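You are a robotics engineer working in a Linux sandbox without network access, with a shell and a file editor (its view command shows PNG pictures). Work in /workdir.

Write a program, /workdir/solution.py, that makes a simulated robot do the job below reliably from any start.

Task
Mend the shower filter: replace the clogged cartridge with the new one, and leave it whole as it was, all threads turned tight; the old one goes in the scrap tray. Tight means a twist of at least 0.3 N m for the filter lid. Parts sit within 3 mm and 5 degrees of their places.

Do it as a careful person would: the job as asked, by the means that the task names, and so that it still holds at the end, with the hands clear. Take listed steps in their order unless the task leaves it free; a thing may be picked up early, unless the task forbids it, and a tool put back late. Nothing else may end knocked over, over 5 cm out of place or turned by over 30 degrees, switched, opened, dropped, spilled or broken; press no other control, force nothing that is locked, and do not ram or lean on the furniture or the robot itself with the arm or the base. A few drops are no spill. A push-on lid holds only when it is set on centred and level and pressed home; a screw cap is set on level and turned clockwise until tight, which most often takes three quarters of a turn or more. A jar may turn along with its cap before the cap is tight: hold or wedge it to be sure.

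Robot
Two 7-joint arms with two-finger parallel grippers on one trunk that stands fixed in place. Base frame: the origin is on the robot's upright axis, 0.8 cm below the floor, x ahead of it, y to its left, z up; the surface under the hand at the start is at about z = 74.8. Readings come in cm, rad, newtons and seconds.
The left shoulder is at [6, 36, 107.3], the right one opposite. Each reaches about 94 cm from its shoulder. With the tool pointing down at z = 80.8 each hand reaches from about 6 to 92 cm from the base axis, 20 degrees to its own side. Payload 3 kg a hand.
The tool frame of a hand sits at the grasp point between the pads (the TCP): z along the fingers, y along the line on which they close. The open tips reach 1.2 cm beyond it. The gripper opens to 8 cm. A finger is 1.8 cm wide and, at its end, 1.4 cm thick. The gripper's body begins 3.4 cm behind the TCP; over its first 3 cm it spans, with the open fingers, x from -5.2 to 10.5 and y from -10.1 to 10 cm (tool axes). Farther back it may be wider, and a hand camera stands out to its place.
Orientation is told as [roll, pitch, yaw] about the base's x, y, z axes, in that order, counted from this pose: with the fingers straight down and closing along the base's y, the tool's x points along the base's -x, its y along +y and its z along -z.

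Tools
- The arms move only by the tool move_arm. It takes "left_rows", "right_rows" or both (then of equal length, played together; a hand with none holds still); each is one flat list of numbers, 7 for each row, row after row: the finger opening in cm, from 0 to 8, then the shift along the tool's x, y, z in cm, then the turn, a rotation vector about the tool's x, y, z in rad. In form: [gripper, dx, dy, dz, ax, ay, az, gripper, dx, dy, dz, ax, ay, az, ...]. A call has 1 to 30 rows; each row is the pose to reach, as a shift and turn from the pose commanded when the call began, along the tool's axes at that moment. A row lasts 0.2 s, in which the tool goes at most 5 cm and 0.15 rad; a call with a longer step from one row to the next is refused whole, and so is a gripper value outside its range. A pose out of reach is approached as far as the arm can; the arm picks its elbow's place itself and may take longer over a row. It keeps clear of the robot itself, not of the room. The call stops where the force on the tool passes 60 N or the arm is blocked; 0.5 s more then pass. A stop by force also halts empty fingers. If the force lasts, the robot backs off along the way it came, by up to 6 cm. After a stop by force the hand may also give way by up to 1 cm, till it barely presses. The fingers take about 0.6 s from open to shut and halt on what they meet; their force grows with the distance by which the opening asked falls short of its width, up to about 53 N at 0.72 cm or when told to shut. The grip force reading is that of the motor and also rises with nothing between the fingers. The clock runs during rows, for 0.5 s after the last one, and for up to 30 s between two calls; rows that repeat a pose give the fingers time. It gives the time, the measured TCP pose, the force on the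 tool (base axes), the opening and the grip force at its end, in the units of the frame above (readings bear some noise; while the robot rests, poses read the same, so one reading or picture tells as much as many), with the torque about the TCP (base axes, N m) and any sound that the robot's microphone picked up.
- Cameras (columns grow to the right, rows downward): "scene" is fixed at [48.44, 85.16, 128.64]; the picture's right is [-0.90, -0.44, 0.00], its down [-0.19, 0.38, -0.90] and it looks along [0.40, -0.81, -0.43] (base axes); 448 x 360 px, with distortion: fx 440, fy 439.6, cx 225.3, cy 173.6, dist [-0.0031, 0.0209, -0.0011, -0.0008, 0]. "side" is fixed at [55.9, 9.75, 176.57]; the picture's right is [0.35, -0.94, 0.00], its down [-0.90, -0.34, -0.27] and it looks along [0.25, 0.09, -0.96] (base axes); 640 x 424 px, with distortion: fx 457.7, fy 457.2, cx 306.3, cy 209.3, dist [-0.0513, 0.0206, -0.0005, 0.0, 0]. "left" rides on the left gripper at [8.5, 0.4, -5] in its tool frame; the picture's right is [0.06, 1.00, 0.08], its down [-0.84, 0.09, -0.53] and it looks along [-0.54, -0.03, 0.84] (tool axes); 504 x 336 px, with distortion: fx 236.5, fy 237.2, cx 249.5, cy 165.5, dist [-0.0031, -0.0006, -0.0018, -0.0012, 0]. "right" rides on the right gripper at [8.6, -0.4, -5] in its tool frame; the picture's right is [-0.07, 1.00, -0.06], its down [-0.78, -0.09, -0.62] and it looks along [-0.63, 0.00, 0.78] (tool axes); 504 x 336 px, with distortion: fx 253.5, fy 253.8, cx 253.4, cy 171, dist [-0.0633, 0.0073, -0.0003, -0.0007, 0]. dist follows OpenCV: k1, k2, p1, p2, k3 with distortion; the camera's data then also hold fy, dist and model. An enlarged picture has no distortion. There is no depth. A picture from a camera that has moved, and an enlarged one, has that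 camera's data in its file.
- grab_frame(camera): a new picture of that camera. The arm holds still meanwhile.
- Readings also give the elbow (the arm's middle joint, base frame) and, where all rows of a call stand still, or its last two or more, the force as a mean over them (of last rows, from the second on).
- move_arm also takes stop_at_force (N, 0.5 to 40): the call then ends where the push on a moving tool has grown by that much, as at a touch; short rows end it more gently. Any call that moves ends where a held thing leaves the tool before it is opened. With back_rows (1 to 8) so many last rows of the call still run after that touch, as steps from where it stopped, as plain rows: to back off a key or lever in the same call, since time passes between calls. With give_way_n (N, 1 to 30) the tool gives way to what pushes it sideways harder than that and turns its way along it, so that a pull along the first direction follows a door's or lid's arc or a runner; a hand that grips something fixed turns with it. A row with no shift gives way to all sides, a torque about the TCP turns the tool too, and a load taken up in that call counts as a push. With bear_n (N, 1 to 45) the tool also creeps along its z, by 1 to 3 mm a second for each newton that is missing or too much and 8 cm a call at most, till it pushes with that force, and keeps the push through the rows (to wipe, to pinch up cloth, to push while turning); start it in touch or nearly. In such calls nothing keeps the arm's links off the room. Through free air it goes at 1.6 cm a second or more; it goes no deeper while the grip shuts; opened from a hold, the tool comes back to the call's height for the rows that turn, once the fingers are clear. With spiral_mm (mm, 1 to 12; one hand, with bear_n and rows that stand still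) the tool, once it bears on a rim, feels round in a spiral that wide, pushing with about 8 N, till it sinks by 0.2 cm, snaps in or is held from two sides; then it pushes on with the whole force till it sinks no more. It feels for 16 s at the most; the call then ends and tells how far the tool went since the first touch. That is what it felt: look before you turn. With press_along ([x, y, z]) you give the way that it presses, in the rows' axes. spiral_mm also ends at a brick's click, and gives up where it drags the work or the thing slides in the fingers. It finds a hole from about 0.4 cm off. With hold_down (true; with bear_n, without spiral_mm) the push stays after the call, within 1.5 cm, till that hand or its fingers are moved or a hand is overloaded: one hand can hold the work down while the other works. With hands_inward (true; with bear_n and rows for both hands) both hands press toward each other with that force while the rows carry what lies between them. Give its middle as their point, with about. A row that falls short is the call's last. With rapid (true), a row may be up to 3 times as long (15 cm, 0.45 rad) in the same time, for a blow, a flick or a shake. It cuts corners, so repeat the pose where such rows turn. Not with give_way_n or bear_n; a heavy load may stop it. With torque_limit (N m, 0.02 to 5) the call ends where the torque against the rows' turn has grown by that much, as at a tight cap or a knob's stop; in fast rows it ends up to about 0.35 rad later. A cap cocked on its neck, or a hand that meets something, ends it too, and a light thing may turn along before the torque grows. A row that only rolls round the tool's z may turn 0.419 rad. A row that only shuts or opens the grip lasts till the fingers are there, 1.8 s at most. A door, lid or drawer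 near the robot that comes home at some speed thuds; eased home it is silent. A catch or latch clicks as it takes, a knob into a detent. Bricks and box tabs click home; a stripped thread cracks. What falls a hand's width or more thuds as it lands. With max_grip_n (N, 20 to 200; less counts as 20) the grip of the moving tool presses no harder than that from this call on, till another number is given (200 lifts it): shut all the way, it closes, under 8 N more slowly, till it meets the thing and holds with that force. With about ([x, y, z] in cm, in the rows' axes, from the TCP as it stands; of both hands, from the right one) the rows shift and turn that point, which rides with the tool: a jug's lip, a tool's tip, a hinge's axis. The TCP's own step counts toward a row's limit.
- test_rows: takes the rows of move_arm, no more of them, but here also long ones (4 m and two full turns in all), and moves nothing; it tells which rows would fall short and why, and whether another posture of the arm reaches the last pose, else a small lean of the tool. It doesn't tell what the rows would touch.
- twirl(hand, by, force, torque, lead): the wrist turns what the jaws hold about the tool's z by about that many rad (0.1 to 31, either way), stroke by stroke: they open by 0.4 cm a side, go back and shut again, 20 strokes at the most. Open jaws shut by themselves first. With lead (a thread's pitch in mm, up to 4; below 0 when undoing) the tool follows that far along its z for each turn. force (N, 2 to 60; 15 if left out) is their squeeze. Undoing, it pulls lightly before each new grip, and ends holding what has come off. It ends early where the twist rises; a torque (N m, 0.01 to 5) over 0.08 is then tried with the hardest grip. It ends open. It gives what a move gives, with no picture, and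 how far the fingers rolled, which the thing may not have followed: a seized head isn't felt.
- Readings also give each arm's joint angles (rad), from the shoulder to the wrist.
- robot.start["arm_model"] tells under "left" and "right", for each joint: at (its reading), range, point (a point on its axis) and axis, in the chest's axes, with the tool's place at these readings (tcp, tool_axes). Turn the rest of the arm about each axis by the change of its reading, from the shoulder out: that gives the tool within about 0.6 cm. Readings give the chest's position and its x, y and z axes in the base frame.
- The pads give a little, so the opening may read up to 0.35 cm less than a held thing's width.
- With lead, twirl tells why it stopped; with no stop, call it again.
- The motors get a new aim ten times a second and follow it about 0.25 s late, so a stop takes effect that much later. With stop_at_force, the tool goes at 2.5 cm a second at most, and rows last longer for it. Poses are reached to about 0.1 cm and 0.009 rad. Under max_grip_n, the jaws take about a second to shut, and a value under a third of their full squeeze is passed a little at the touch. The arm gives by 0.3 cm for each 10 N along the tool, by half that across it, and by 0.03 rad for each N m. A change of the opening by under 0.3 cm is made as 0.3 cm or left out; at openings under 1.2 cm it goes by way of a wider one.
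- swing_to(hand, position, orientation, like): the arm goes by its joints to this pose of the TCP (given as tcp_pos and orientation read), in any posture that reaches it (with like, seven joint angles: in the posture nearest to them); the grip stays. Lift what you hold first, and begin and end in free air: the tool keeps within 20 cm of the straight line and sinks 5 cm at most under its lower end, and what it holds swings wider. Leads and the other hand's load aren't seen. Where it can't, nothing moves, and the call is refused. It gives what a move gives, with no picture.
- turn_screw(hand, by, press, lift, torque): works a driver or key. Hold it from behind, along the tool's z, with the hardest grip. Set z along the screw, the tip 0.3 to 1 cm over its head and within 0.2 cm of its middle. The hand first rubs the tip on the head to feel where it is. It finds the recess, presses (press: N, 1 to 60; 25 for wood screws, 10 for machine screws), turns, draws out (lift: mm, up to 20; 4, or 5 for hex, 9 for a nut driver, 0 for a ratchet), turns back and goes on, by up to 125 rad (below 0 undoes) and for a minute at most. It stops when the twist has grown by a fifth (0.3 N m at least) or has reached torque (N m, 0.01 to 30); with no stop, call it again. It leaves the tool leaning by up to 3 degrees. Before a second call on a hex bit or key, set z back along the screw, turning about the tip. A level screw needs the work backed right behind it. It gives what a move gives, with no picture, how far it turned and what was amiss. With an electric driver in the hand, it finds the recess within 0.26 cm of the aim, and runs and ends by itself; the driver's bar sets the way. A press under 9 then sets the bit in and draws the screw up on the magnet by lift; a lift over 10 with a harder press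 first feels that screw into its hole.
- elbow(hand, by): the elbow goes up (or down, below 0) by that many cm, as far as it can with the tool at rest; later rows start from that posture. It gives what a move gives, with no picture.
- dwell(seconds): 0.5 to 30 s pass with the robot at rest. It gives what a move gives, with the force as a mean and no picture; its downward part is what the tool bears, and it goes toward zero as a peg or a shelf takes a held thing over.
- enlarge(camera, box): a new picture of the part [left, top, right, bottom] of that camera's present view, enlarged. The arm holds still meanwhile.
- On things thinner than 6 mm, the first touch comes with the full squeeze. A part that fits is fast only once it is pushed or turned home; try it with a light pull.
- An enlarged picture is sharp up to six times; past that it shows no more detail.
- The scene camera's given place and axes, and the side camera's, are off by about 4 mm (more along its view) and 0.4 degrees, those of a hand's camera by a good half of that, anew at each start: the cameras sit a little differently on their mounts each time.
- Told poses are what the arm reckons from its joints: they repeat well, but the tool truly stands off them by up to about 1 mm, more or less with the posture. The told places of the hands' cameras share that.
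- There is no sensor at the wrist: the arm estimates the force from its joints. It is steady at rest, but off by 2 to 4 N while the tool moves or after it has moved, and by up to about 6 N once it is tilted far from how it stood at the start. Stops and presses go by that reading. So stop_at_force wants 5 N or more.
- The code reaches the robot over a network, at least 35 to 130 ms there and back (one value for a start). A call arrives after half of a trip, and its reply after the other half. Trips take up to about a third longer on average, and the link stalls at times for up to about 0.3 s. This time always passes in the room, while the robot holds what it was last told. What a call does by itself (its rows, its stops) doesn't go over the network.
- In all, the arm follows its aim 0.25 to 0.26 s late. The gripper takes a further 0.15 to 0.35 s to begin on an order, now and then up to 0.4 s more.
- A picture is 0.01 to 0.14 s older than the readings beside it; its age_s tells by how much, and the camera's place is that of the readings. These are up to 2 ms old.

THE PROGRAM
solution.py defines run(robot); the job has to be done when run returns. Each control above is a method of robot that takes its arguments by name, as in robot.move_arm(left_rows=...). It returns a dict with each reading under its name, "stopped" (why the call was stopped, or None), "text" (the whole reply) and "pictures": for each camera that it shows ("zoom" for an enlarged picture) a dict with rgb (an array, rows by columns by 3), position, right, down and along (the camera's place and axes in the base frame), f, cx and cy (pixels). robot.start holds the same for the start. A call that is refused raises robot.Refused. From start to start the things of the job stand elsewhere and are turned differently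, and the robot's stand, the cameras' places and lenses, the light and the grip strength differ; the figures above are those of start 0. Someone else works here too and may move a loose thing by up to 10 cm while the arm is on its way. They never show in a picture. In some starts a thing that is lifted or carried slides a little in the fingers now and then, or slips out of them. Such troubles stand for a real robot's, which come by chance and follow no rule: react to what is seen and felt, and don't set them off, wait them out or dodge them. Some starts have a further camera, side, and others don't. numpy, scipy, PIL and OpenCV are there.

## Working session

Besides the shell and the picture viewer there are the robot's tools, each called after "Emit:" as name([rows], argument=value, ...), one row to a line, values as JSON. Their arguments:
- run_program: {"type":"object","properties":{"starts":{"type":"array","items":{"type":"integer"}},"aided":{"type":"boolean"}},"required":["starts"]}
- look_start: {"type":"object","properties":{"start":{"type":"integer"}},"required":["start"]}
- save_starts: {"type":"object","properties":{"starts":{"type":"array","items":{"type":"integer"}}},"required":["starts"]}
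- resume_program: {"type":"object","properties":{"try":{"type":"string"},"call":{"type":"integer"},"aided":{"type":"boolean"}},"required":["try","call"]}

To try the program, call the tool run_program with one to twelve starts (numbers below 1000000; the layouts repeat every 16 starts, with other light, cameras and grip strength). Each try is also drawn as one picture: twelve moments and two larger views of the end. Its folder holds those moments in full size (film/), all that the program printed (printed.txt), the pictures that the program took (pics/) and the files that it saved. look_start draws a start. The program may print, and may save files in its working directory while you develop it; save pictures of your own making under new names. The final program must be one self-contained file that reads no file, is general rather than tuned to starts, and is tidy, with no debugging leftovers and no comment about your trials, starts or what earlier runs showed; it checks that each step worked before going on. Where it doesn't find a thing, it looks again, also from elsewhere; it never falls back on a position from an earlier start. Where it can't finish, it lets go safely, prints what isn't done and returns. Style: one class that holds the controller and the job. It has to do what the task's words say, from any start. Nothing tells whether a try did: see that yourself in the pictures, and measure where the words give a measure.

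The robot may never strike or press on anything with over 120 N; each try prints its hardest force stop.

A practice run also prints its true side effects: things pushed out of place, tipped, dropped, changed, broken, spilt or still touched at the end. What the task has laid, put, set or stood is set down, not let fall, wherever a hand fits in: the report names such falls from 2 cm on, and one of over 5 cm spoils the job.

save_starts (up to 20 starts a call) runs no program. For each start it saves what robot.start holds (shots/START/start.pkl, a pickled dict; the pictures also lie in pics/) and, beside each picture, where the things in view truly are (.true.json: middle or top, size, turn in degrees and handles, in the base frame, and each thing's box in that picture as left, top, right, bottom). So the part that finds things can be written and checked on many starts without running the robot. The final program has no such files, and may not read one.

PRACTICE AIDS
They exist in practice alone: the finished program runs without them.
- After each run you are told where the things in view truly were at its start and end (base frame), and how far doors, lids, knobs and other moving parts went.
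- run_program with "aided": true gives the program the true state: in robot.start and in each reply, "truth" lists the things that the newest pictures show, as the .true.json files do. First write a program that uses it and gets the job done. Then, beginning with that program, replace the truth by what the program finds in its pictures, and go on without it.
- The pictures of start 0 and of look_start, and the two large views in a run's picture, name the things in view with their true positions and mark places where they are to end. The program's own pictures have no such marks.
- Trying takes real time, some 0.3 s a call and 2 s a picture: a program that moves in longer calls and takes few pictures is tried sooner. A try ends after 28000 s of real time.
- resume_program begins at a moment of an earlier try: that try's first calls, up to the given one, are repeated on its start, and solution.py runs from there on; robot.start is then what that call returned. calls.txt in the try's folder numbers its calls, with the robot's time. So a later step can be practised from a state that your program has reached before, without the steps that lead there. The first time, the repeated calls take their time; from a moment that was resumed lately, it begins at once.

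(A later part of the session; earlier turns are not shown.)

Emit:
run_program(starts=[564,565,566,567,568,569,570,571,572,573,574,575])

```text
start 564: the program ran to its end; ended at 1200 s after 548 calls; force stops 0; side effects: none; picture: runs/098_start564/film.png
truly, at the start (base frame, cm): new cartridge middle [75.3, 31.4, 80.3], turned -102.0 degrees; filter lid middle [80.3, 11.8, 85.5], turned 15.0 degrees; scrap tray top [83.8, -3.6, 75.9], turned 97.0 degrees; scrap tray middle [83.8, -3.6, 77.0], turned 97.0 degrees
truly, at the end (base frame, cm): new cartridge middle [80.5, 11.6, 81.2], turned -98.0 degrees; filter lid middle [80.4, 11.6, 85.4], turned -57.0 degrees; clogged cartridge middle [84.0, -3.5, 80.7], turned -111.0 degrees; scrap tray top [83.8, -3.6, 75.9], turned 97.0 degrees; filter housing middle [80.4, 11.7, 79.6], turned -59.0 degrees; shower filter kit board middle [81.3, 14.1, 75.0], turned -83.0 degrees
The lid has taken a twist of 1.36 N m.
The filter is mended.

start 565: the program ran to its end; ended at 1630 s after 728 calls; force stops 0; side effects: none; picture: runs/098_start565/film.png
truly, at the start (base frame, cm): new cartridge middle [79.8, 30.0, 79.4], turned -106.0 degrees; filter lid middle [79.2, 4.7, 84.8], turned 161.0 degrees; scrap tray top [82.2, -10.7, 74.9], turned 85.0 degrees; scrap tray middle [82.2, -10.7, 76.0], turned 85.0 degrees; filter housing middle [79.2, 4.7, 78.6], turned -91.0 degrees
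truly, at the end (base frame, cm): new cartridge middle [79.4, 4.5, 80.2], turned -137.0 degrees; filter lid middle [79.3, 4.5, 84.6], turned -70.0 degrees; clogged cartridge middle [81.7, -11.3, 79.8], turned -97.0 degrees; scrap tray top [82.2, -10.7, 74.9], turned 85.0 degrees; scrap tray middle [82.2, -10.7, 76.0], turned 85.0 degrees; filter housing middle [79.3, 4.5, 78.6], turned -107.0 degrees; shower filter kit board middle [82.8, 5.9, 73.9], turned -89.0 degrees
Setback: the new cartridge has slipped out.
Setback: the new cartridge has slipped out.
Setback: something is in the way under the new cartridge.
While setting down: something is in the way under the new cartridge.
The lid has taken a twist of 1.09 N m.
The filter is mended.

start 566: the program ran to its end; ended at 1101 s after 520 calls; force stops 0; side effects: none; picture: runs/098_start566/film.png
truly, at the start (base frame, cm): new cartridge middle [76.8, 35.2, 80.9], turned 50.0 degrees; filter lid middle [80.2, 11.2, 85.9], turned -70.0 degrees; scrap tray top [83.8, -4.3, 76.5], turned 98.0 degrees; scrap tray middle [83.8, -4.3, 77.6], turned 98.0 degrees; filter housing middle [80.2, 11.2, 80.1], turned -70.0 degrees
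truly, at the end (base frame, cm): new cartridge middle [80.3, 11.2, 81.7], turned 46.0 degrees; filter lid middle [80.2, 11.2, 85.9], turned -31.0 degrees; clogged cartridge middle [84.2, -4.0, 81.3], turned -103.0 degrees; scrap tray top [83.8, -4.3, 76.5], turned 98.0 degrees; filter housing middle [80.2, 11.2, 80.1], turned -73.0 degrees; shower filter kit board middle [82.6, 12.6, 75.5], turned -84.0 degrees
Setback: the lid has slipped out.
The lid has taken a twist of 1.24 N m.
The filter is mended.

start 567: the program ran to its end; ended at 1068 s after 507 calls; force stops 0; side effects: none; picture: runs/098_start567/film.png
truly, at the start (base frame, cm): new cartridge middle [76.7, 28.5, 79.3], turned 9.0 degrees; filter lid middle [77.9, 3.6, 84.2], turned 36.0 degrees; scrap tray top [82.1, -13.1, 75.2], turned 104.0 degrees; filter housing middle [77.9, 3.7, 78.6], turned -88.0 degrees; shower filter kit board middle [81.5, 6.0, 74.1], turned -87.0 degrees; scrap tray middle [82.1, -13.1, 76.4], turned 104.0 degrees
truly, at the end (base frame, cm): new cartridge middle [78.0, 3.4, 80.1], turned -12.0 degrees; filter lid middle [77.9, 3.5, 84.1], turned -78.0 degrees; clogged cartridge middle [81.9, -13.2, 79.7], turned -89.0 degrees; scrap tray top [82.1, -13.1, 75.2], turned 104.0 degrees; scrap tray middle [82.1, -13.1, 76.4], turned 104.0 degrees; filter housing middle [77.9, 3.5, 78.6], turned -109.0 degrees; shower filter kit board middle [81.5, 6.0, 74.1], turned -87.0 degrees
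The lid has taken a twist of 0.74 N m.
The filter is mended.

start 568: the program ran to its end; ended at 1162 s after 537 calls; force stops 0; side effects: none; picture: runs/098_start568/film.png
truly, at the start (base frame, cm): new cartridge middle [81.4, 13.1, 78.9], turned 65.0 degrees; filter lid middle [80.6, -5.6, 83.4], turned -91.0 degrees; scrap tray top [82.7, -21.6, 74.9], turned 85.0 degrees; scrap tray middle [82.7, -21.6, 76.0], turned 85.0 degrees
truly, at the end (base frame, cm): new cartridge middle [80.6, -5.6, 79.6], turned 6.0 degrees; filter lid middle [80.7, -5.6, 83.4], turned -47.0 degrees; clogged cartridge middle [82.3, -21.6, 79.2], turned -90.0 degrees; scrap tray top [82.8, -21.6, 74.9], turned 85.0 degrees; scrap tray middle [82.8, -21.6, 76.0], turned 85.0 degrees; filter housing middle [80.7, -5.6, 78.2], turned -92.0 degrees
Setback: the new cartridge has slipped out.
The lid has taken a twist of 1.61 N m.
The filter is mended.

start 569: the program ran to its end; ended at 1025 s after 490 calls; force stops 0; side effects: none; picture: runs/098_start569/film.png
truly, at the start (base frame, cm): new cartridge middle [81.7, 11.7, 79.1], turned -171.0 degrees; filter lid middle [82.8, -11.8, 84.0], turned -101.0 degrees; scrap tray top [83.7, -25.8, 74.8], turned 88.0 degrees; scrap tray middle [83.7, -25.8, 76.0], turned 88.0 degrees; filter housing middle [82.8, -11.8, 78.4], turned -101.0 degrees
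truly, at the end (base frame, cm): new cartridge middle [82.9, -11.8, 79.9], turned 177.0 degrees; filter lid middle [82.9, -11.7, 84.0], turned -52.0 degrees; clogged cartridge middle [83.2, -25.7, 79.5], turned -118.0 degrees; scrap tray top [83.7, -25.8, 74.8], turned 88.0 degrees; scrap tray middle [83.7, -25.8, 76.0], turned 88.0 degrees; filter housing middle [82.9, -11.7, 78.4], turned -112.0 degrees; shower filter kit board middle [85.5, -9.1, 73.8], turned -90.0 degrees
The lid has taken a twist of 0.72 N m.
The filter is mended.

start 570: the program ran to its end; ended at 973 s after 462 calls; force stops 0; side effects: none; picture: runs/098_start570/film.png
truly, at the start (base frame, cm): new cartridge middle [77.6, 28.0, 80.5], turned 4.0 degrees; filter lid middle [79.0, 11.5, 85.6], turned -81.0 degrees; scrap tray top [82.5, -7.2, 76.1], turned -100.0 degrees; scrap tray middle [82.5, -7.2, 77.2], turned -100.0 degrees; filter housing middle [79.0, 11.5, 79.8], turned -81.0 degrees
truly, at the end (base frame, cm): new cartridge middle [79.2, 11.5, 81.4], turned -4.0 degrees; filter lid middle [79.1, 11.6, 85.6], turned -40.0 degrees; clogged cartridge middle [82.8, -6.8, 80.9], turned -97.0 degrees; scrap tray top [82.5, -7.2, 76.1], turned -100.0 degrees; filter housing middle [79.1, 11.6, 79.8], turned -98.0 degrees; shower filter kit board middle [81.8, 9.2, 75.1], turned -87.0 degrees; scrap tray middle [82.5, -7.2, 77.2], turned -100.0 degrees
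The lid has taken a twist of 1.39 N m.
The filter is mended.

start 571: the program ran to its end; ended at 3714 s after 1451 calls; force stops 0; side effects: none; picture: runs/098_start571/film.png
truly, at the start (base frame, cm): new cartridge middle [76.8, 33.8, 80.1], turned 164.0 degrees; filter lid middle [78.4, 13.7, 85.2], turned -12.0 degrees; scrap tray top [84.0, -6.3, 75.6], turned 91.0 degrees; scrap tray middle [84.0, -6.3, 76.8], turned 91.0 degrees
truly, at the end (base frame, cm): new cartridge middle [78.7, 13.8, 80.9], turned 164.0 degrees; filter lid middle [78.6, 13.8, 85.1], turned -61.0 degrees; clogged cartridge middle [70.0, -4.1, 76.2], turned -25.0 degrees; scrap tray top [84.0, -6.3, 75.6], turned 91.0 degrees; filter housing middle [78.6, 13.8, 79.3], turned -76.0 degrees; shower filter kit board middle [81.6, 12.6, 74.6], turned -84.0 degrees; scrap tray middle [84.0, -6.3, 76.8], turned 91.0 degrees
Setback: the old cartridge has slipped out.
Setback: the fingers met something over the old cartridge.
Setback: the fingers met something over the old cartridge.
Setback: the fingers met something over the old cartridge.
Setback: the old cartridge is not where it was.
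Setback: the fingers met something over the old cartridge.
Setback: the fingers met something over the old cartridge.
Setback: the fingers met something over the old cartridge.
Setback: the fingers met something over the old cartridge.
Setback: the fingers met something over the old cartridge.
Setback: the fingers met something over the old cartridge.
Setback: the fingers met something over the old cartridge.
Setback: the lid has slipped out.
The lid has taken a twist of 0.98 N m.
Not done: putting the old cartridge in the tray.

start 572: the program ran to its end; ended at 1142 s after 503 calls; force stops 0; side effects: none; picture: runs/098_start572/film.png
truly, at the start (base frame, cm): new cartridge middle [77.1, 31.0, 80.8], turned 141.0 degrees; filter lid middle [79.7, 14.2, 85.8], turned -74.0 degrees; scrap tray top [83.2, -5.8, 76.4], turned 100.0 degrees; scrap tray middle [83.2, -5.8, 77.5], turned 100.0 degrees; filter housing middle [79.7, 14.2, 80.1], turned -74.0 degrees; shower filter kit board middle [82.0, 11.6, 75.5], turned -85.0 degrees
truly, at the end (base frame, cm): new cartridge middle [79.8, 14.1, 81.6], turned 115.0 degrees; filter lid middle [79.9, 14.2, 85.8], turned -104.0 degrees; clogged cartridge middle [83.0, -5.7, 81.2], turned -91.0 degrees; scrap tray top [83.2, -5.8, 76.4], turned 100.0 degrees; filter housing middle [79.9, 14.2, 80.1], turned -98.0 degrees; shower filter kit board middle [82.0, 11.6, 75.5], turned -85.0 degrees; scrap tray middle [83.2, -5.8, 77.5], turned 100.0 degrees
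Setback: the lid is not where it was.
The lid has taken a twist of 1.09 N m.
The filter is mended.

start 573: the program ran to its end; ended at 1237 s after 568 calls; force stops 0; side effects: none; picture: runs/098_start573/film.png
truly, at the start (base frame, cm): new cartridge middle [80.1, 28.1, 80.6], turned -60.0 degrees; filter lid middle [79.2, 7.4, 85.8], turned -95.0 degrees; scrap tray top [81.4, -11.7, 76.1], turned 91.0 degrees; scrap tray middle [81.4, -11.7, 77.2], turned 91.0 degrees; filter housing middle [79.2, 7.4, 79.9], turned -95.0 degrees; shower filter kit board middle [82.1, 6.5, 75.1], turned -89.0 degrees
truly, at the end (base frame, cm): new cartridge middle [79.1, 7.2, 81.5], turned -78.0 degrees; filter lid middle [79.1, 7.1, 85.8], turned -127.0 degrees; clogged cartridge middle [81.6, -11.6, 81.0], turned -95.0 degrees; scrap tray top [81.4, -11.7, 76.1], turned 91.0 degrees; filter housing middle [79.1, 7.1, 79.9], turned -113.0 degrees; scrap tray middle [81.4, -11.7, 77.2], turned 91.0 degrees; shower filter kit board middle [82.1, 6.5, 75.1], turned -89.0 degrees
Setback: the lid has slipped out.
The lid has taken a twist of 1.23 N m.
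The filter is mended.

start 574: the program ran to its end; ended at 1220 s after 561 calls; force stops 0; side effects: none; picture: runs/098_start574/film.png
truly, at the start (base frame, cm): new cartridge middle [75.0, 29.7, 79.5], turned 92.0 degrees; filter lid middle [77.9, 11.1, 84.3], turned -71.0 degrees; scrap tray top [81.5, -5.4, 75.3], turned 99.0 degrees; scrap tray middle [81.5, -5.4, 76.5], turned 99.0 degrees; filter housing middle [77.9, 11.1, 78.8], turned -71.0 degrees
truly, at the end (base frame, cm): new cartridge middle [77.9, 10.8, 80.3], turned 88.0 degrees; filter lid middle [77.8, 10.9, 84.3], turned -2.0 degrees; clogged cartridge middle [82.0, -5.3, 79.9], turned -38.0 degrees; scrap tray top [81.5, -5.4, 75.3], turned 99.0 degrees; filter housing middle [77.8, 10.9, 78.8], turned -27.0 degrees; shower filter kit board middle [81.2, 10.4, 74.3], turned -85.0 degrees; scrap tray middle [81.5, -5.4, 76.5], turned 99.0 degrees
Setback: the filter has slipped out.
Setback: the filter is not where it was.
The lid has taken a twist of 1.13 N m.
The filter is mended.

start 575: the program ran to its end; ended at 957 s after 442 calls; force stops 0; side effects: none; picture: runs/098_start575/film.png
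truly, at the start (base frame, cm): new cartridge middle [79.7, 21.4, 80.2], turned -60.0 degrees; filter lid middle [78.8, -2.4, 85.2], turned 175.0 degrees; scrap tray top [81.2, -18.9, 76.1], turned 95.0 degrees; scrap tray middle [81.2, -18.9, 77.2], turned 95.0 degrees; filter housing middle [78.8, -2.4, 79.6], turned -107.0 degrees; shower filter kit board middle [82.6, -2.5, 75.2], turned -94.0 degrees
truly, at the end (base frame, cm): new cartridge middle [78.9, -2.7, 81.0], turned -68.0 degrees; filter lid middle [78.9, -2.6, 84.9], turned -101.0 degrees; clogged cartridge middle [81.2, -18.8, 80.6], turned -110.0 degrees; scrap tray top [81.2, -18.9, 76.1], turned 95.0 degrees; scrap tray middle [81.2, -18.9, 77.2], turned 95.0 degrees; filter housing middle [78.9, -2.6, 79.6], turned -117.0 degrees
The lid has taken a twist of 1.13 N m.
The filter is mended.
```

View /workdir/runs/098_start571/film.png

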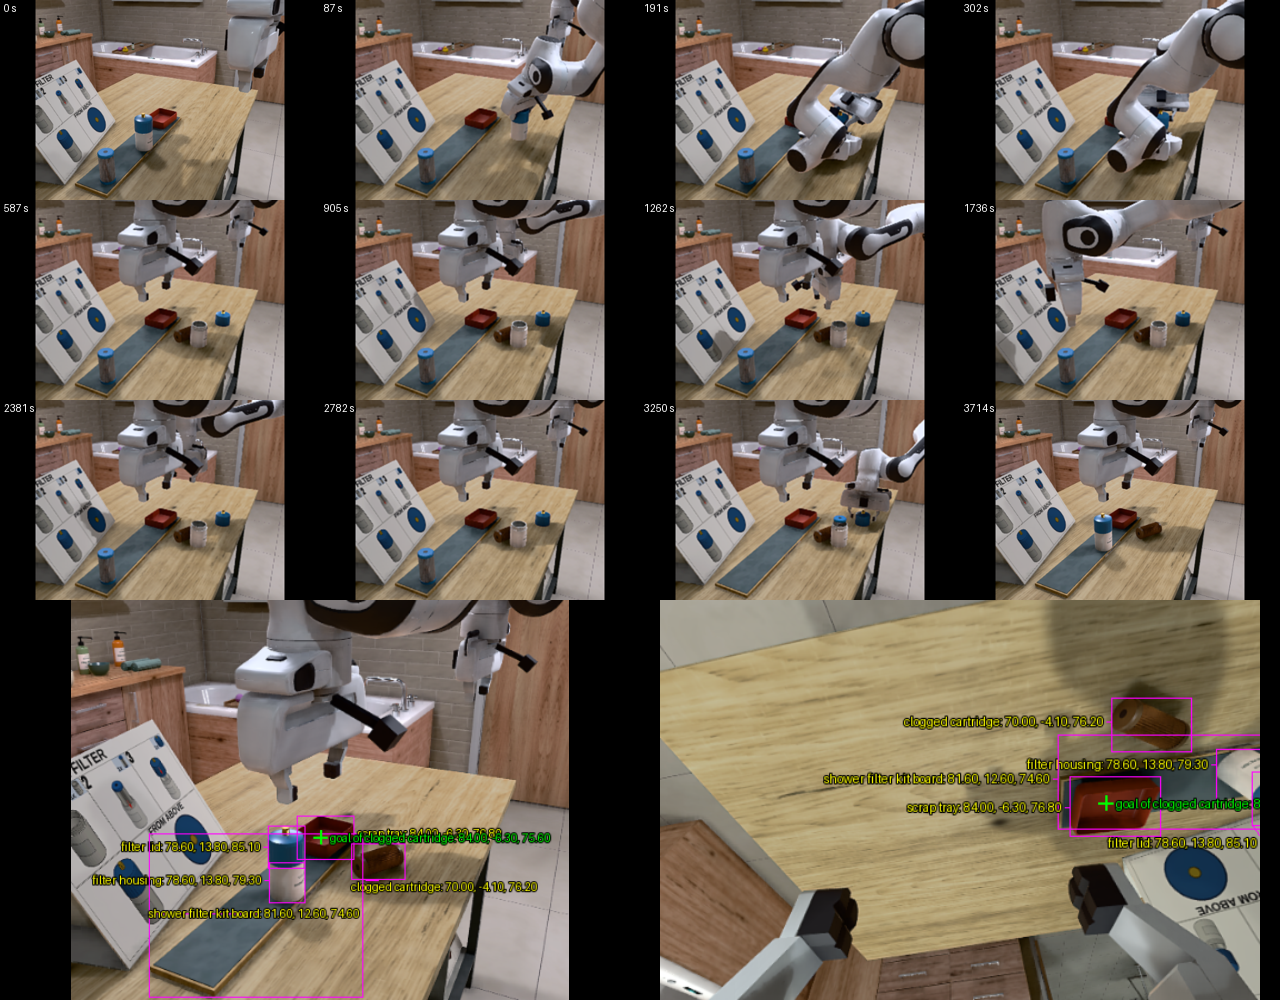

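```bash
cd /workdir && ls && ls src && wc -l src/* && cat build.sh && ls runs/098_start571 && ls runs/098_start571/pics | wc -l && head -c 1500 runs/098_start571/calls.txt
```

```text
__pycache__
build.sh
cand.py
cast.py
clings.py
devtail.py
e1.py
e10.py
e11.py
e12.py
e13.py
e14.py
e15.py
e16.py
e17.py
e18.py
e19.py
e2.py
e20.py
e21.py
e22.py
e23.py
e3.py
e4.py
e5.py
e6.py
e7.py
e8.py
e9.py
ed.py
exp_head.py
final.py
flanks.pkl
flanks2.pkl
hook_209.py
hook_529.py
hook_7322.py
hook_c.py
hook_c2.py
hook_cling.py
hook_drop.py
hook_peel.py
hook_show.py
hook_unw.py
hook_work.py
joint1.py
joint2.py
lf.sh
lg.sh
lib.py
lidpairs.pkl
mc.py
mk.sh
mont.py
mounts1.pkl
mounts2.pkl
off.py
oracle.py
ortho.py
pairs.py
pc.py
pics
pp.sh
probe.py
probe2.py
pv.py
pz.py
replay.py
runs
sb.sh
shots
show.py
slip.py
sm.sh
solution.py
src
src_023
src_040
src_055
src_056
src_060
src_070
src_073
src_076
src_079
src_082
src_088
src_097
start0
sz.py
sz2.py
sz3.py
sz4.py
sz5.py
sz6.py
sz7.pkl
sz7.py
t1.py
t10.py
t11.py
t12.py
t13.py
t14.py
t15.py
t16.py
t17.py
t18.py
t19.py
t2.py
t20.py
t21.py
t22.py
t23.py
t29.py
t3.py
t4.py
t5.py
t6.py
t7.py
t7322.py
t8.py
t9.py
tints.pkl
tintstat.py
tl.py
v
vis.py
why.sh
x.sh
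a_head.py
b_vision.py
c_finding.py
d_motion.py
e_handling.py
f_twohands.py
g_job.py
  120 src/a_head.py
  180 src/b_vision.py
  172 src/c_finding.py
  181 src/d_motion.py
  270 src/e_handling.py
  210 src/f_twohands.py
  121 src/g_job.py
 1254 total
#!/bin/bash
cd /workdir; cat src/*.py > final.py
if [ "$1" = final ]; then cp final.py solution.py; else cat final.py devtail.py $1 > solution.py; fi
python3 -m py_compile solution.py && wc -l final.py
calls.txt
film
film.png
pics
printed.txt
solution.py
888
1 3.0 s move_arm
2 5.9 s move_arm
3 7.9 s move_arm
4 9.9 s move_arm
5 9.9 s grab_frame
6 10.0 s grab_frame
7 17.3 s move_arm
8 21.2 s move_arm
9 21.3 s grab_frame
10 26.3 s move_arm
11 26.4 s grab_frame
12 38.6 s move_arm
13 38.7 s grab_frame
14 43.7 s move_arm
15 43.7 s grab_frame
16 48.8 s move_arm
17 51.8 s move_arm
18 51.9 s grab_frame
19 54.9 s move_arm
20 58.0 s move_arm
21 63.0 s move_arm
22 67.3 s move_arm
23 68.5 s move_arm
24 70.5 s move_arm
25 74.7 s move_arm
26 74.8 s grab_frame
27 75.8 s move_arm
28 78.2 s move_arm
29 78.2 s grab_frame
30 80.7 s move_arm
31 81.8 s move_arm
32 81.9 s grab_frame
33 87.0 s move_arm
34 87.1 s grab_frame
35 88.2 s move_arm
36 91.5 s move_arm
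37 92.8 s move_arm
38 94.4 s move_arm
39 94.4 s grab_frame
40 94.6 s grab_frame
41 96.2 s move_arm
42 99.3 s move_arm
43 104.7 s move_arm
44 107.0 s move_arm
45 107.1 s grab_frame
46 112.5 s move_arm
47 114.1 s move_arm
48 114.1 s grab_frame
49 118.3 s move_arm
50 121.9 s move_arm
51 122.0 s grab_frame
52 126.3 s move_arm
53 131.7 s move_arm
54 134.1 s move_arm
55 134.1 s grab_frame
56 139.5 s move_arm
57 141.1 s move_arm
58 141.2 s grab_frame
59 145.5 s move_arm
60 149.1 s move_arm
61 149.1 s grab_frame
62 156.9 s move_arm
63 162.2 s move_arm
64 163.0 s move_arm
65 168.4 s move_arm
66 170.1 s move_arm
67 170.2 s grab_frame
68 171.1 s move_arm
69 173.7 s move_arm
70 175.7 s move_arm
71 181.1 s move_arm
72 182.3 s move_arm
73 185.8 s move_arm
74 189.4 s move_arm
75 191.5 s move_arm
76 195.0 s move_
```

```bash
cd /workdir && cat src/a_head.py src/e_handling.py
```

```text
"""Mends a shower filter: lid off, old cartridge into the tray, new one in, lid on tight.

Lengths are in cm, angles in rad. A thing's pose is [foot (3), axis (3), size, lift], where lift
tells how far a lid or cartridge on the housing stands above its seat. A tool's pose is
[TCP (3), yaw, bank, lean]; with a lean above zero the fingers point along the yaw.
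"""
from contextlib import suppress
from itertools import product
from operator import itemgetter
from types import SimpleNamespace

import cv2
import numpy as np
from scipy.linalg import null_space
from scipy.spatial.transform import Rotation

UP = np.array([0.0, 0.0, 1.0])
QUARTER = np.pi / 2
FIRST, SECOND = itemgetter(0), itemgetter(1)

# The robot.
SIDE = {'right': -1, 'left': 1}
SHOULDER = np.array([6.0, 36.0, 107.3])
WRIST, REACH = 21.5, 77.0  # from the TCP back to the wrist, and from there to the shoulder
ROLL = 2.4  # how far the wrist rolls either way from the middle of its range
OPEN, TIP, PAD_GIVE = 8.0, 1.2, 0.03
HAND_OUTLINE = np.array([
    *product([-0.9, 0.9], [-4.7, 4.7], [TIP]),  # fingertips
    *product([0], [-6, 6], [-1.5]),  # knuckles
    *product([-2.4, 0, 2.4], np.linspace(-10, 10, 9), [-3.4, -8]),  # palm
    *product([-5.2], [-3, 0, 3], [-4.6, -8]),  # back of the hand
    *product([6.6, 10.6], [-2.2, 2.2], [-3.4, -6.6]),  # camera
    *product([-4.5, 4.5], [-4, 0, 4], [-12, -16, -20, -24])])  # wrist
MOUNT_DOUBT = np.array([[0.25], [0.005]])  # how far a camera may be shifted and turned on its hand
ARM_GIVE = 0.04  # for each newton
ARM_DOUBT = 0.06  # how far a hand may be from where its arm reckons
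REST = (62, 31, 0)  # x, y and yaw of the left hand; the right one mirrors it
VANTAGES = [(59, 17, 0), (58, 42, 0.3), (70, 16, -0.4), (48, 24, 0.5)]

# The room. Heights count from the table, whose own height is felt.
TABLE = 74.8
BOARD, TRAY_FLOOR, TRAY_RIM, TRAY_RADIUS = 1.2, 1.6, 4.4, 8.0
PROPPED = [(0, TRAY_FLOOR), (0.33, 3.0), (0.55, 3.0), (0, TRAY_RIM)]  # slope and level of what has fallen on the tray
TALLEST, TRAVEL_HEIGHT, SURVEY_HEIGHT = 15.0, 22.0, 31.0
CLEARANCE = 1.6  # under a load
SEARCH_X, SEARCH_Y = (48, 97), (-66, 72)

# The filter at size 1. The housing goes by four names, after what it carries.
STATES = ['filter', 'clogged', 'housing', 'loaded', 'filter']
NAMES = {'lid': 'lid', 'old': 'old cartridge', 'new': 'new cartridge', 'filter': 'filter',
         'clogged': 'housing', 'housing': 'housing', 'loaded': 'housing'}
CARRIES = {'filter': 'lid', 'clogged': 'old', 'loaded': 'new'}
SEAT = {'lid': 6.9, 'old': 0.85, 'new': 0.85}
ENTERED = {'lid': (1.45, 2.0), 'new': (7.0, 7.4)}  # lifts under which a part is past the rim, and stays put
LIFTS = {'filter': [1], 'clogged': range(1, 8), 'loaded': range(1, 8)}  # where the part may stick
RIM, BODY_WIDTH = 8.1, 5.75
THREAD, LEAD = 1.0, 0.048  # the lid's whole travel, and its travel for each radian
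BLUE, BROWN, PALE, PLAIN = range(4)

# A shape has walls (radius, from, to, tint, view), rings (radius, height, view of the near half,
# and of the far one if it ever shows) and faces (radius, height, tint, view).
BELOW, ANY, ABOVE = -1, 0, 1  # from where a feature is in view
LID = ([(3.05, 0, 4.0, BLUE, ANY), (0.59, 4.7, 5.8, PLAIN, ABOVE)],
       [(3.05, 0, ANY, BELOW), (2.7, 0, BELOW, BELOW), (2.97, 3.63, ABOVE), (2.92, 4.25, ANY, ABOVE),
        (0.54, 5.83, ABOVE, ABOVE)],
       [(2.2, 4.4, BLUE, ABOVE), (1.0, 0, BLUE, BELOW)])
BODY = ([(2.92, 0.2, 6.9, PALE, ANY)], [(2.91, 0.2, ANY, BELOW)], [(1.5, 0, PALE, BELOW)])
NECK = ([], [(2.91, 6.9, ANY), (2.42, RIM, ABOVE)], [])
MOUTH = ([], [(2.91, 6.9, ANY), (2.42, RIM, ABOVE, ABOVE)], [(1.4, RIM, PLAIN, ABOVE)])
OLD_HEAD, NEW_HEAD = (([(2.25, 8.8, 9.4, cap, ANY), (2.16, 7.3, 8.8, pleats, ANY)],
                       [(2.25, 8.8, ANY), (2.08, 9.6, ANY, ABOVE), (0.61, 9.6, ABOVE, ABOVE)],
                       [(1.4, 9.6, cap, ABOVE)]) for cap, pleats in ((PLAIN, BROWN), (BLUE, PALE)))
OLD_FOOT, NEW_FOOT = (([(2.25, 0.2, 0.8, cap, ANY), (2.16, 0.8, 7.3, pleats, ANY)],
                       [(2.14, 0.8, ANY), (2.24, 0.18, ANY, BELOW), (0.61, 0, BELOW, BELOW)],
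                       [(1.4, 0, cap, BELOW)]) for cap, pleats in ((PLAIN, BROWN), (BLUE, PALE)))
KINDS = {name: SimpleNamespace(fixed=fixed, lifted=lifted, radius=radius, height=height, grip=grip, wall=wall)
         for name, fixed, lifted, radius, height, grip, wall in [
             ('lid', [LID], [], 3.03, 5.8, 3.1, 4.2),
             ('old', [OLD_FOOT, OLD_HEAD], [], 2.25, 9.6, 8.0, 9.4),
             ('new', [NEW_FOOT, NEW_HEAD], [], 2.25, 9.6, 8.0, 9.4),
             ('filter', [BODY], [LID], 3.03, 12.8, 10.1, 11.1),
             ('clogged', [BODY, NECK], [OLD_HEAD], 2.9, 10.45, 7.4, RIM),
             ('loaded', [BODY, NECK], [NEW_HEAD], 2.9, 10.45, 7.4, RIM),
             ('housing', [BODY, MOUTH], [], 2.9, RIM, 6.6, 6.9),
             ('flank', [BODY, NECK], [], 2.9, RIM, 6.6, 6.9)]}  # what shows of it under a load

# How well a place is known.
CLOSE, ABOUT, ROUGH = 0.35, 0.6, 0.9

# Matching scores, forces (N) and twists (N m).
FAINT, LIKELY, SURE, CLEAR = 0.14, 0.19, 0.27, 0.33
ENOUGH = {'lid': CLEAR, 'old': 0.22, 'new': 0.22}  # to take a thing as found, where that is not SURE
TOUCH, DRAG, STRAIN, PUSH, PRESS = 7, 12, 15, 24, 45
SNUG, TIGHT = 0.5, 0.7
LEANS = [0.3, 0.42, 0.54, 0.15, 0]  # of a grip from above; pads in line with a part's ribs may catch on them
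LENGTHWISE = 1.8  # the yaw for carrying the lid: should it fall, it tumbles along the table and not over its edge
ASIDES = 0.16 * np.array([(0, 0), (-1, 0), (1, 0), (0, 1), (0, -1), (0, 0)])  # where a part is tried on the rim
SWING = 0.45  # half a stroke of the twisting hand while the other one holds the housing
STROKES, ATTEMPTS = 42, 12


class FilterMender:
    """The controller and the job. A step that goes wrong raises RuntimeError and is tried again."""

    def __init__(self, robot):
        self.robot = robot
        self.reading = robot.start
        self.jaws = dict.fromkeys(SIDE, OPEN)
        self.mounts = {}  # the shift and turn of each hand's camera from what is told
        self.random = np.random.default_rng(0)
        self.samples = {kind: self.sample(kind) for kind in KINDS}
        self.table = TABLE
        self.size, self.size_doubt = 0.96, 0.04
        self.stage = 0  # index into STATES of what the housing was when this step began
        self.body = 'filter'  # what it is now
        self.things = {}  # poses of what is neither held nor in the tray
        self.bare = []  # places where the table itself has been felt
        self.load = None
        self.tray = self.home = self.bench = None

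    # ---------------------------------------------------------------- taking and setting down

    def lowest(self, tool, outline, floor=0.2, skip=()):
        """The least height of the TCP at which these points of the tool clear the table and all things."""
        discs = [(self.tray, TRAY_RADIUS, self.table + TRAY_RIM)]
        for kind, pose in self.things.items():
            radius = KINDS[kind].radius * self.size
            for height in np.linspace(0, KINDS[kind].height + pose[7], 0 if kind in skip else 5):
                point = self.along(pose, height)
                discs.append((point[:2], radius, point[2] + radius * np.hypot(*pose[3:5])))
        points = outline @ self.axes(tool).T
        ground = np.full(len(points), self.table + floor)
        for middle, radius, top in discs:
            over = np.linalg.norm(points[:, :2] + tool[:2] - middle, axis=1) < radius + 1
            ground[over] = np.maximum(ground[over], top + 0.3)
        return (ground - points[:, 2]).max()

    def crowding(self, tool, *skip):
        """How deep the hand would stick in things at that pose, other than those named."""
        return max(self.lowest(tool, HAND_OUTLINE, skip=skip) - tool[2], 0)

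    def load_outline(self):
        """Both ends of the held thing in the tool's axes."""
        shape, pose = KINDS[self.load.kind], self.load.pose
        angles = np.arange(12) * np.pi / 6
        ring = np.c_[np.cos(angles), np.sin(angles)] @ null_space([pose[3:6]]).T * shape.radius * self.size
        return np.vstack([ring + self.along(pose, height) for height in (0, shape.wall)])

    @staticmethod
    def grip_height(kind, pose):
        """Where along a thing the fingers go; the palm would meet the rim of an upturned lid."""
        return 1.1 if pose[5] < -0.5 else KINDS[kind].grip

    def best_grip(self, kind, pose, goal):
        """The handiest way to take a thing, and whether that hand gets it to the goal."""
        place = self.along(pose, self.grip_height(kind, pose))
        options = []
        for hand in SIDE:
            middle = self.mid_yaw(hand, place)
            if self.upright(abs(pose)):  # on either end
                wish = -SIDE[hand] * LENGTHWISE if kind == 'lid' and pose[5] > 0 else self.bearing(hand, place)
                yaws, leans = self.yaws(hand, place, wish), sorted(LEANS) if kind == 'new' else LEANS
            else:  # the camera goes on the side of the thing's head, so that leaning back stands it up
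                wish = self.unwrap(hand, place, np.arctan2(-pose[4], -pose[3]))
                yaws, leans = [np.clip(wish, middle - ROLL - 0.3, middle + ROLL + 0.3)], [0.45, 0.2, 0, -0.3, -0.6]
            for yaw, lean in product(yaws, leans):
                tool = np.r_[place, yaw, 0, lean]
                if self.reaches(hand, tool):
                    serves = self.reaches(hand, np.r_[goal, place[2], self.bearing(hand, goal), 0, lean])
                    cost = (5 * self.crowding(tool, kind) + 6 * abs(lean - leans[0]) - 0.02 * SIDE[hand] * place[1]
                            + (abs(yaw - wish) / 4 + 5 * (not serves) if self.upright(pose) else 8 * abs(yaw - wish)))
                    options.append(SimpleNamespace(cost=cost, hand=hand, tool=tool, pose=pose,
                                                   serves=serves and self.upright(pose)))
        if not options:
            raise RuntimeError(f'the {NAMES[kind]} is out of reach')
        return min(options, key=lambda option: option.cost)

    def take(self, kind, goal):
        """Grips a loose thing and lifts it; gives the hand, and whether it can go on to the goal."""
        pose = self.things[kind]
        grip = self.best_grip(kind, pose, goal)
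        flipped = np.r_[self.along(pose, KINDS[kind].wall), -pose[3:6], pose[6:]]
        if kind in ('old', 'new') and pose[5] < 0.5:  # a cartridge's two ends are alike
            grip = min(grip, self.best_grip(kind, flipped, goal), key=lambda option: option.cost)
        elif kind == 'lid' and abs(pose[5]) < 0.5:  # a lid's are told apart only from low down
            self.travel(grip.hand, self.raised(grip.tool, 6))
            views = [self.look(grip.hand)]
            pose, _ = max((self.fit_resting(views, kind, way, 0.5) for way in (pose, flipped)), key=SECOND)
            grip = self.best_grip(kind, pose, goal)
        self.things[kind] = grip.pose
        self.close_on(grip.hand, kind, grip.tool, self.grip_height(kind, grip.pose))
        opening = self.grip(grip.hand, 2 * KINDS[kind].radius)
        if self.size_doubt:
            self.size, self.size_doubt = (opening + PAD_GIVE) / (2 * KINDS[kind].radius), 0
        self.bear(grip.hand, kind, self.things.pop(kind))
        self.lift()
        return grip.hand, grip.serves

    def close_on(self, hand, kind, tool, height):
        """Brings the open fingers round a thing at that height, looking at it on the way."""
        def aim():
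            return np.r_[self.along(self.things[kind], height), tool[3:]]

        above = self.raised(aim(), 6)
        self.travel(hand, above)
        self.confirm(hand, kind)
        self.move(hand, self.raised(aim(), 4.5))
        if self.feel(hand, aim(), 0.5) and self.pose(hand)[2] > aim()[2] + 0.8:
            raise RuntimeError(f'the fingers met something over the {NAMES[kind]}')
        if self.upright(self.things[kind]):
            self.confirm(hand, kind, CLOSE)
        if np.linalg.norm((aim() - self.pose(hand))[:2]) > 0.3:
            self.move(hand, np.r_[aim()[:2], self.pose(hand)[2], tool[3:]])

    def bear(self, hand, kind, pose):
        """Notes that the hand has just shut on a thing that was at that pose."""
        tool = self.pose(hand)
        self.load = SimpleNamespace(hand=hand, kind=kind, width=self.reading[hand + '_opening'], source=tool,
                                    stood=self.upright(pose), pose=None, firm=True)
        self.note_load(pose)
        self.load.pose[[1, 4]] = 0  # the jaws centre it

    def note_load(self, pose):
        tool = self.pose(self.load.hand)
        self.load.pose = np.r_[(pose[:3] - tool[:3]) @ self.axes(tool), pose[3:6] @ self.axes(tool), pose[6:]]

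    def load_pose(self):
        tool, pose = self.pose(self.load.hand), self.load.pose
        return np.r_[tool[:3] + self.axes(tool) @ pose[:3], self.axes(tool) @ pose[3:6], pose[6:]]

    def watch_load(self):
        """Looks whether the load has slid in the fingers, and notes how it sits now."""
        load = self.load
        views, pose = [self.look(load.hand)], self.load_pose()
        ahead, across, down = self.axes(self.pose(load.hand)).T
        steady, steady_score = self.fit(views, load.kind, pose, [0.1 * ahead, 0.05 * across, 0.1 * down], lift=0.1)
        sway = 0.025 if load.stood and load.kind == 'lid' else 0.12  # a lid hangs too short to swing far
        slid, slid_score = self.fit(views, load.kind, pose - 0.6 * np.eye(8)[2],
                                    [0.3 * ahead, 0.05 * across, 0.8 * UP], [sway * across], lift=0.1)
        if load.stood and max(steady_score, slid_score) < LIKELY:
            raise RuntimeError(f'the {NAMES[load.kind]} is not to be seen in the hand')
        self.note_load(slid if slid_score > steady_score + 0.04 else steady)
        if load.firm and -load.pose[:3] @ load.pose[3:6] > KINDS[load.kind].wall * self.size + 0.4:
            raise RuntimeError(f'the {NAMES[load.kind]} has slid to the fingertips')
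        return views

    def lift(self):
        self.carry(self.pose(self.load.hand))
        return self.watch_load()

    def carry(self, goal):
        """Takes the load to just over a tool pose, no higher than the things on the way call for."""
        here = self.pose(self.load.hand)
        count = int(max(np.linalg.norm((goal - here)[:2]), np.abs(goal - here)[3:].sum() / 0.09)) + 2
        path = np.linspace(here, goal, count)
        if abs(goal[5] - here[5]) > 0.3:
            path[1:-1] = [self.within_reach(self.load.hand, tool) for tool in path[1:-1]]
        outline = np.vstack([HAND_OUTLINE, self.load_outline()])
        least = np.pad([self.lowest(tool, outline, BOARD) + CLEARANCE for tool in path], 2, 'edge')
        least = np.max([least[k:k + count] for k in range(5)], axis=0)
        path[:, 2] = np.minimum(np.maximum.accumulate(least), np.maximum.accumulate(least[::-1])[::-1])
        self.move(self.load.hand, *path, pace=1.5)

    def stances(self, spot, level):
        """The tool poses that stand the load there (or lay it, if one turn of the hand won't do)."""
        load = self.load
        lean = np.arctan2(-load.pose[3], -load.pose[5])
        least, most, slack = (-1.0, 0.55, 0.45) if load.kind == 'lid' else (-QUARTER, QUARTER, 0.15)
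        lean = np.clip(lean + QUARTER * (lean < least - slack), least, most)  # or the hand meets the table
        for yaw in self.yaws(load.hand, spot, self.pose(load.hand)[3] if load.stood else SIDE[load.hand] * QUARTER):
            tool = np.array([0, 0, 0, yaw, 0, lean])
            outline = self.load_outline() @ self.axes(tool).T
            tool[:3] = np.r_[spot - outline[:, :2].mean(0), level - outline[:, 2].min()]
            if self.reaches(load.hand, tool):
                yield tool

    def stance(self, spot, level):
        tool = min(self.stances(spot, level), key=self.crowding, default=None)
        if tool is None:
            raise RuntimeError(f'the place for the {NAMES[self.load.kind]} is out of reach')
        return tool

    def spots(self, near):
        """Places on the bare table before the board, the nearest first."""
        spots = np.array(list(product(self.bench + np.arange(-6, 3, 1.5), np.arange(-30, 31, 2))))
        return spots[np.argsort(np.linalg.norm(spots - near, axis=1))]

    def is_free(self, spot):
        angles = np.arange(12) * np.pi / 6
        ring = np.c_[np.cos(angles), np.sin(angles), 0 * angles]
        return self.lowest(np.r_[spot, 0, 0, 0, 0], np.vstack([2 * ring, 5 * ring])) < self.table + 1

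    def set_aside(self, near):
        """Sets the load down on the table, as near to that place as there is room."""
        for spot in filter(self.is_free, self.spots(near)):
            if any(self.crowding(tool) < 0.3 for tool in self.stances(spot, self.table)):
                return self.set_down(spot, self.table)
        raise RuntimeError(f'there is no room for the {NAMES[self.load.kind]}')

    def bring_over(self, spot, level):
        """Carries the load to just over that place; gives the tool pose at which it will touch down."""
        tool = self.stance(spot, level)
        self.carry(tool)
        return tool

    def set_down(self, spot, level):
        self.bring_over(spot, level)
        self.watch_load()
        tool, hand = self.bring_over(spot, level), self.load.hand
        if not self.feel(hand, self.raised(tool, -2.5)):
            raise RuntimeError(f'the {NAMES[self.load.kind]} does not touch down')
        if self.pose(hand)[2] > tool[2] + 0.6:
            self.watch_load()
            if self.pose(hand)[2] + (self.load_outline() @ self.axes(self.pose(hand))[2]).min() > level + 0.8:
                raise RuntimeError(f'something is in the way under the {NAMES[self.load.kind]}')
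        elif level == self.table:
            self.bare.append(spot)
        kind, pose = self.load.kind, self.load_pose()
        if self.load.stood and pose[5] > np.cos(0.5) and not self.upright(pose):  # from its edge it rocks flat
            self.release(kind, np.r_[spot, level, UP, pose[6:]], ROUGH)
        else:
            self.release(kind, pose)

    def release(self, kind, pose, doubt=CLOSE):
        """Lets go of what now rests at that pose, sees that it stays there, and rises."""
        hand = self.load.hand
        self.load, self.things[kind] = None, pose
        if self.upright(pose):
            self.open_jaws(hand, kind)
            self.confirm(hand, kind, doubt)
        else:
            self.open_jaws(hand)
        self.move(hand, self.raised(self.pose(hand), 6), pace=1.5)

    def open_jaws(self, hand, kind=None):
        """Opens from a grip, and works the pads loose if they cling; a thing of that kind is watched."""
        self.ease(hand)
        width, tool = self.reading[hand + '_opening'], self.pose(hand)

        def dragged():
            pose, score = self.fit([self.look(hand)], kind, self.things[kind], np.diag([0.4, 0.4, 0.1]))
            aside = (pose[:3] - self.pose(hand)[:3]) @ self.axes(tool)[:, 1]
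            return score > LIKELY and abs(aside) > (OPEN - width) / 2 - 0.25

        sink, turn, _, rock = np.diag([0, 0, -0.6, 0.15, 0, 0.14])[2:]
        wiggle = [sink, 2 * turn, -2 * turn, rock, -rock] if abs(tool[5]) < 0.4 else [turn, -turn]
        for way in (-1, 1) * 3:
            if self.set_jaws(hand, OPEN) > OPEN - 0.5 and not (kind and dragged()):
                return
            self.set_jaws(hand, min(width + 0.9, OPEN))
            self.follow(hand, tool + [*wiggle, way * turn], 0.4)
            self.set_jaws(hand, 0)
        self.set_jaws(hand, OPEN)

    def fetch(self, kind, goal):
        """Gets a thing upright into a hand that reaches the goal, by way of the table if need be."""
        for aside in (14, 22, 28, 18):  # a neighbour may bar the grip that stands it up
            hand, serves = self.take(kind, goal)
            if serves:
                return hand
            stood = self.load.stood
            self.set_aside((self.bench - 3, 0 if stood else aside * SIDE[hand]))
            if not stood:
                self.take_stock()
            if kind not in self.things:
                break
        raise RuntimeError(f'the {NAMES[kind]} does not stay upright')

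    def let_go(self):
        """After a setback: sets down what is still held, opens both hands and takes them clear."""
        load, self.load = self.load, None
        if load and self.set_jaws(load.hand, 0) > 0.5:
            self.load, load.firm, load.width = load, False, self.reading[load.hand + '_opening']
            try:
                if np.linalg.norm((self.pose(load.hand) - load.source)[:2]) > 1:
                    self.watch_load()
                    self.set_aside(self.pose(load.hand)[:2])
            except RuntimeError as setback:
                print(f'While setting down: {setback}.')
            self.load, tool = None, self.pose(load.hand)
            if self.jaws[load.hand] == 0 and self.set_jaws(load.hand, 0) > 0.5:
                self.feel(load.hand, self.raised(tool, self.table + TIP + 1 - tool[2]), 0.5)
        for hand in SIDE:
            if self.jaws[hand] != OPEN:
                self.open_jaws(hand)
            try:
                self.rest(hand)
            except RuntimeError:
                self.unwind(hand)
```

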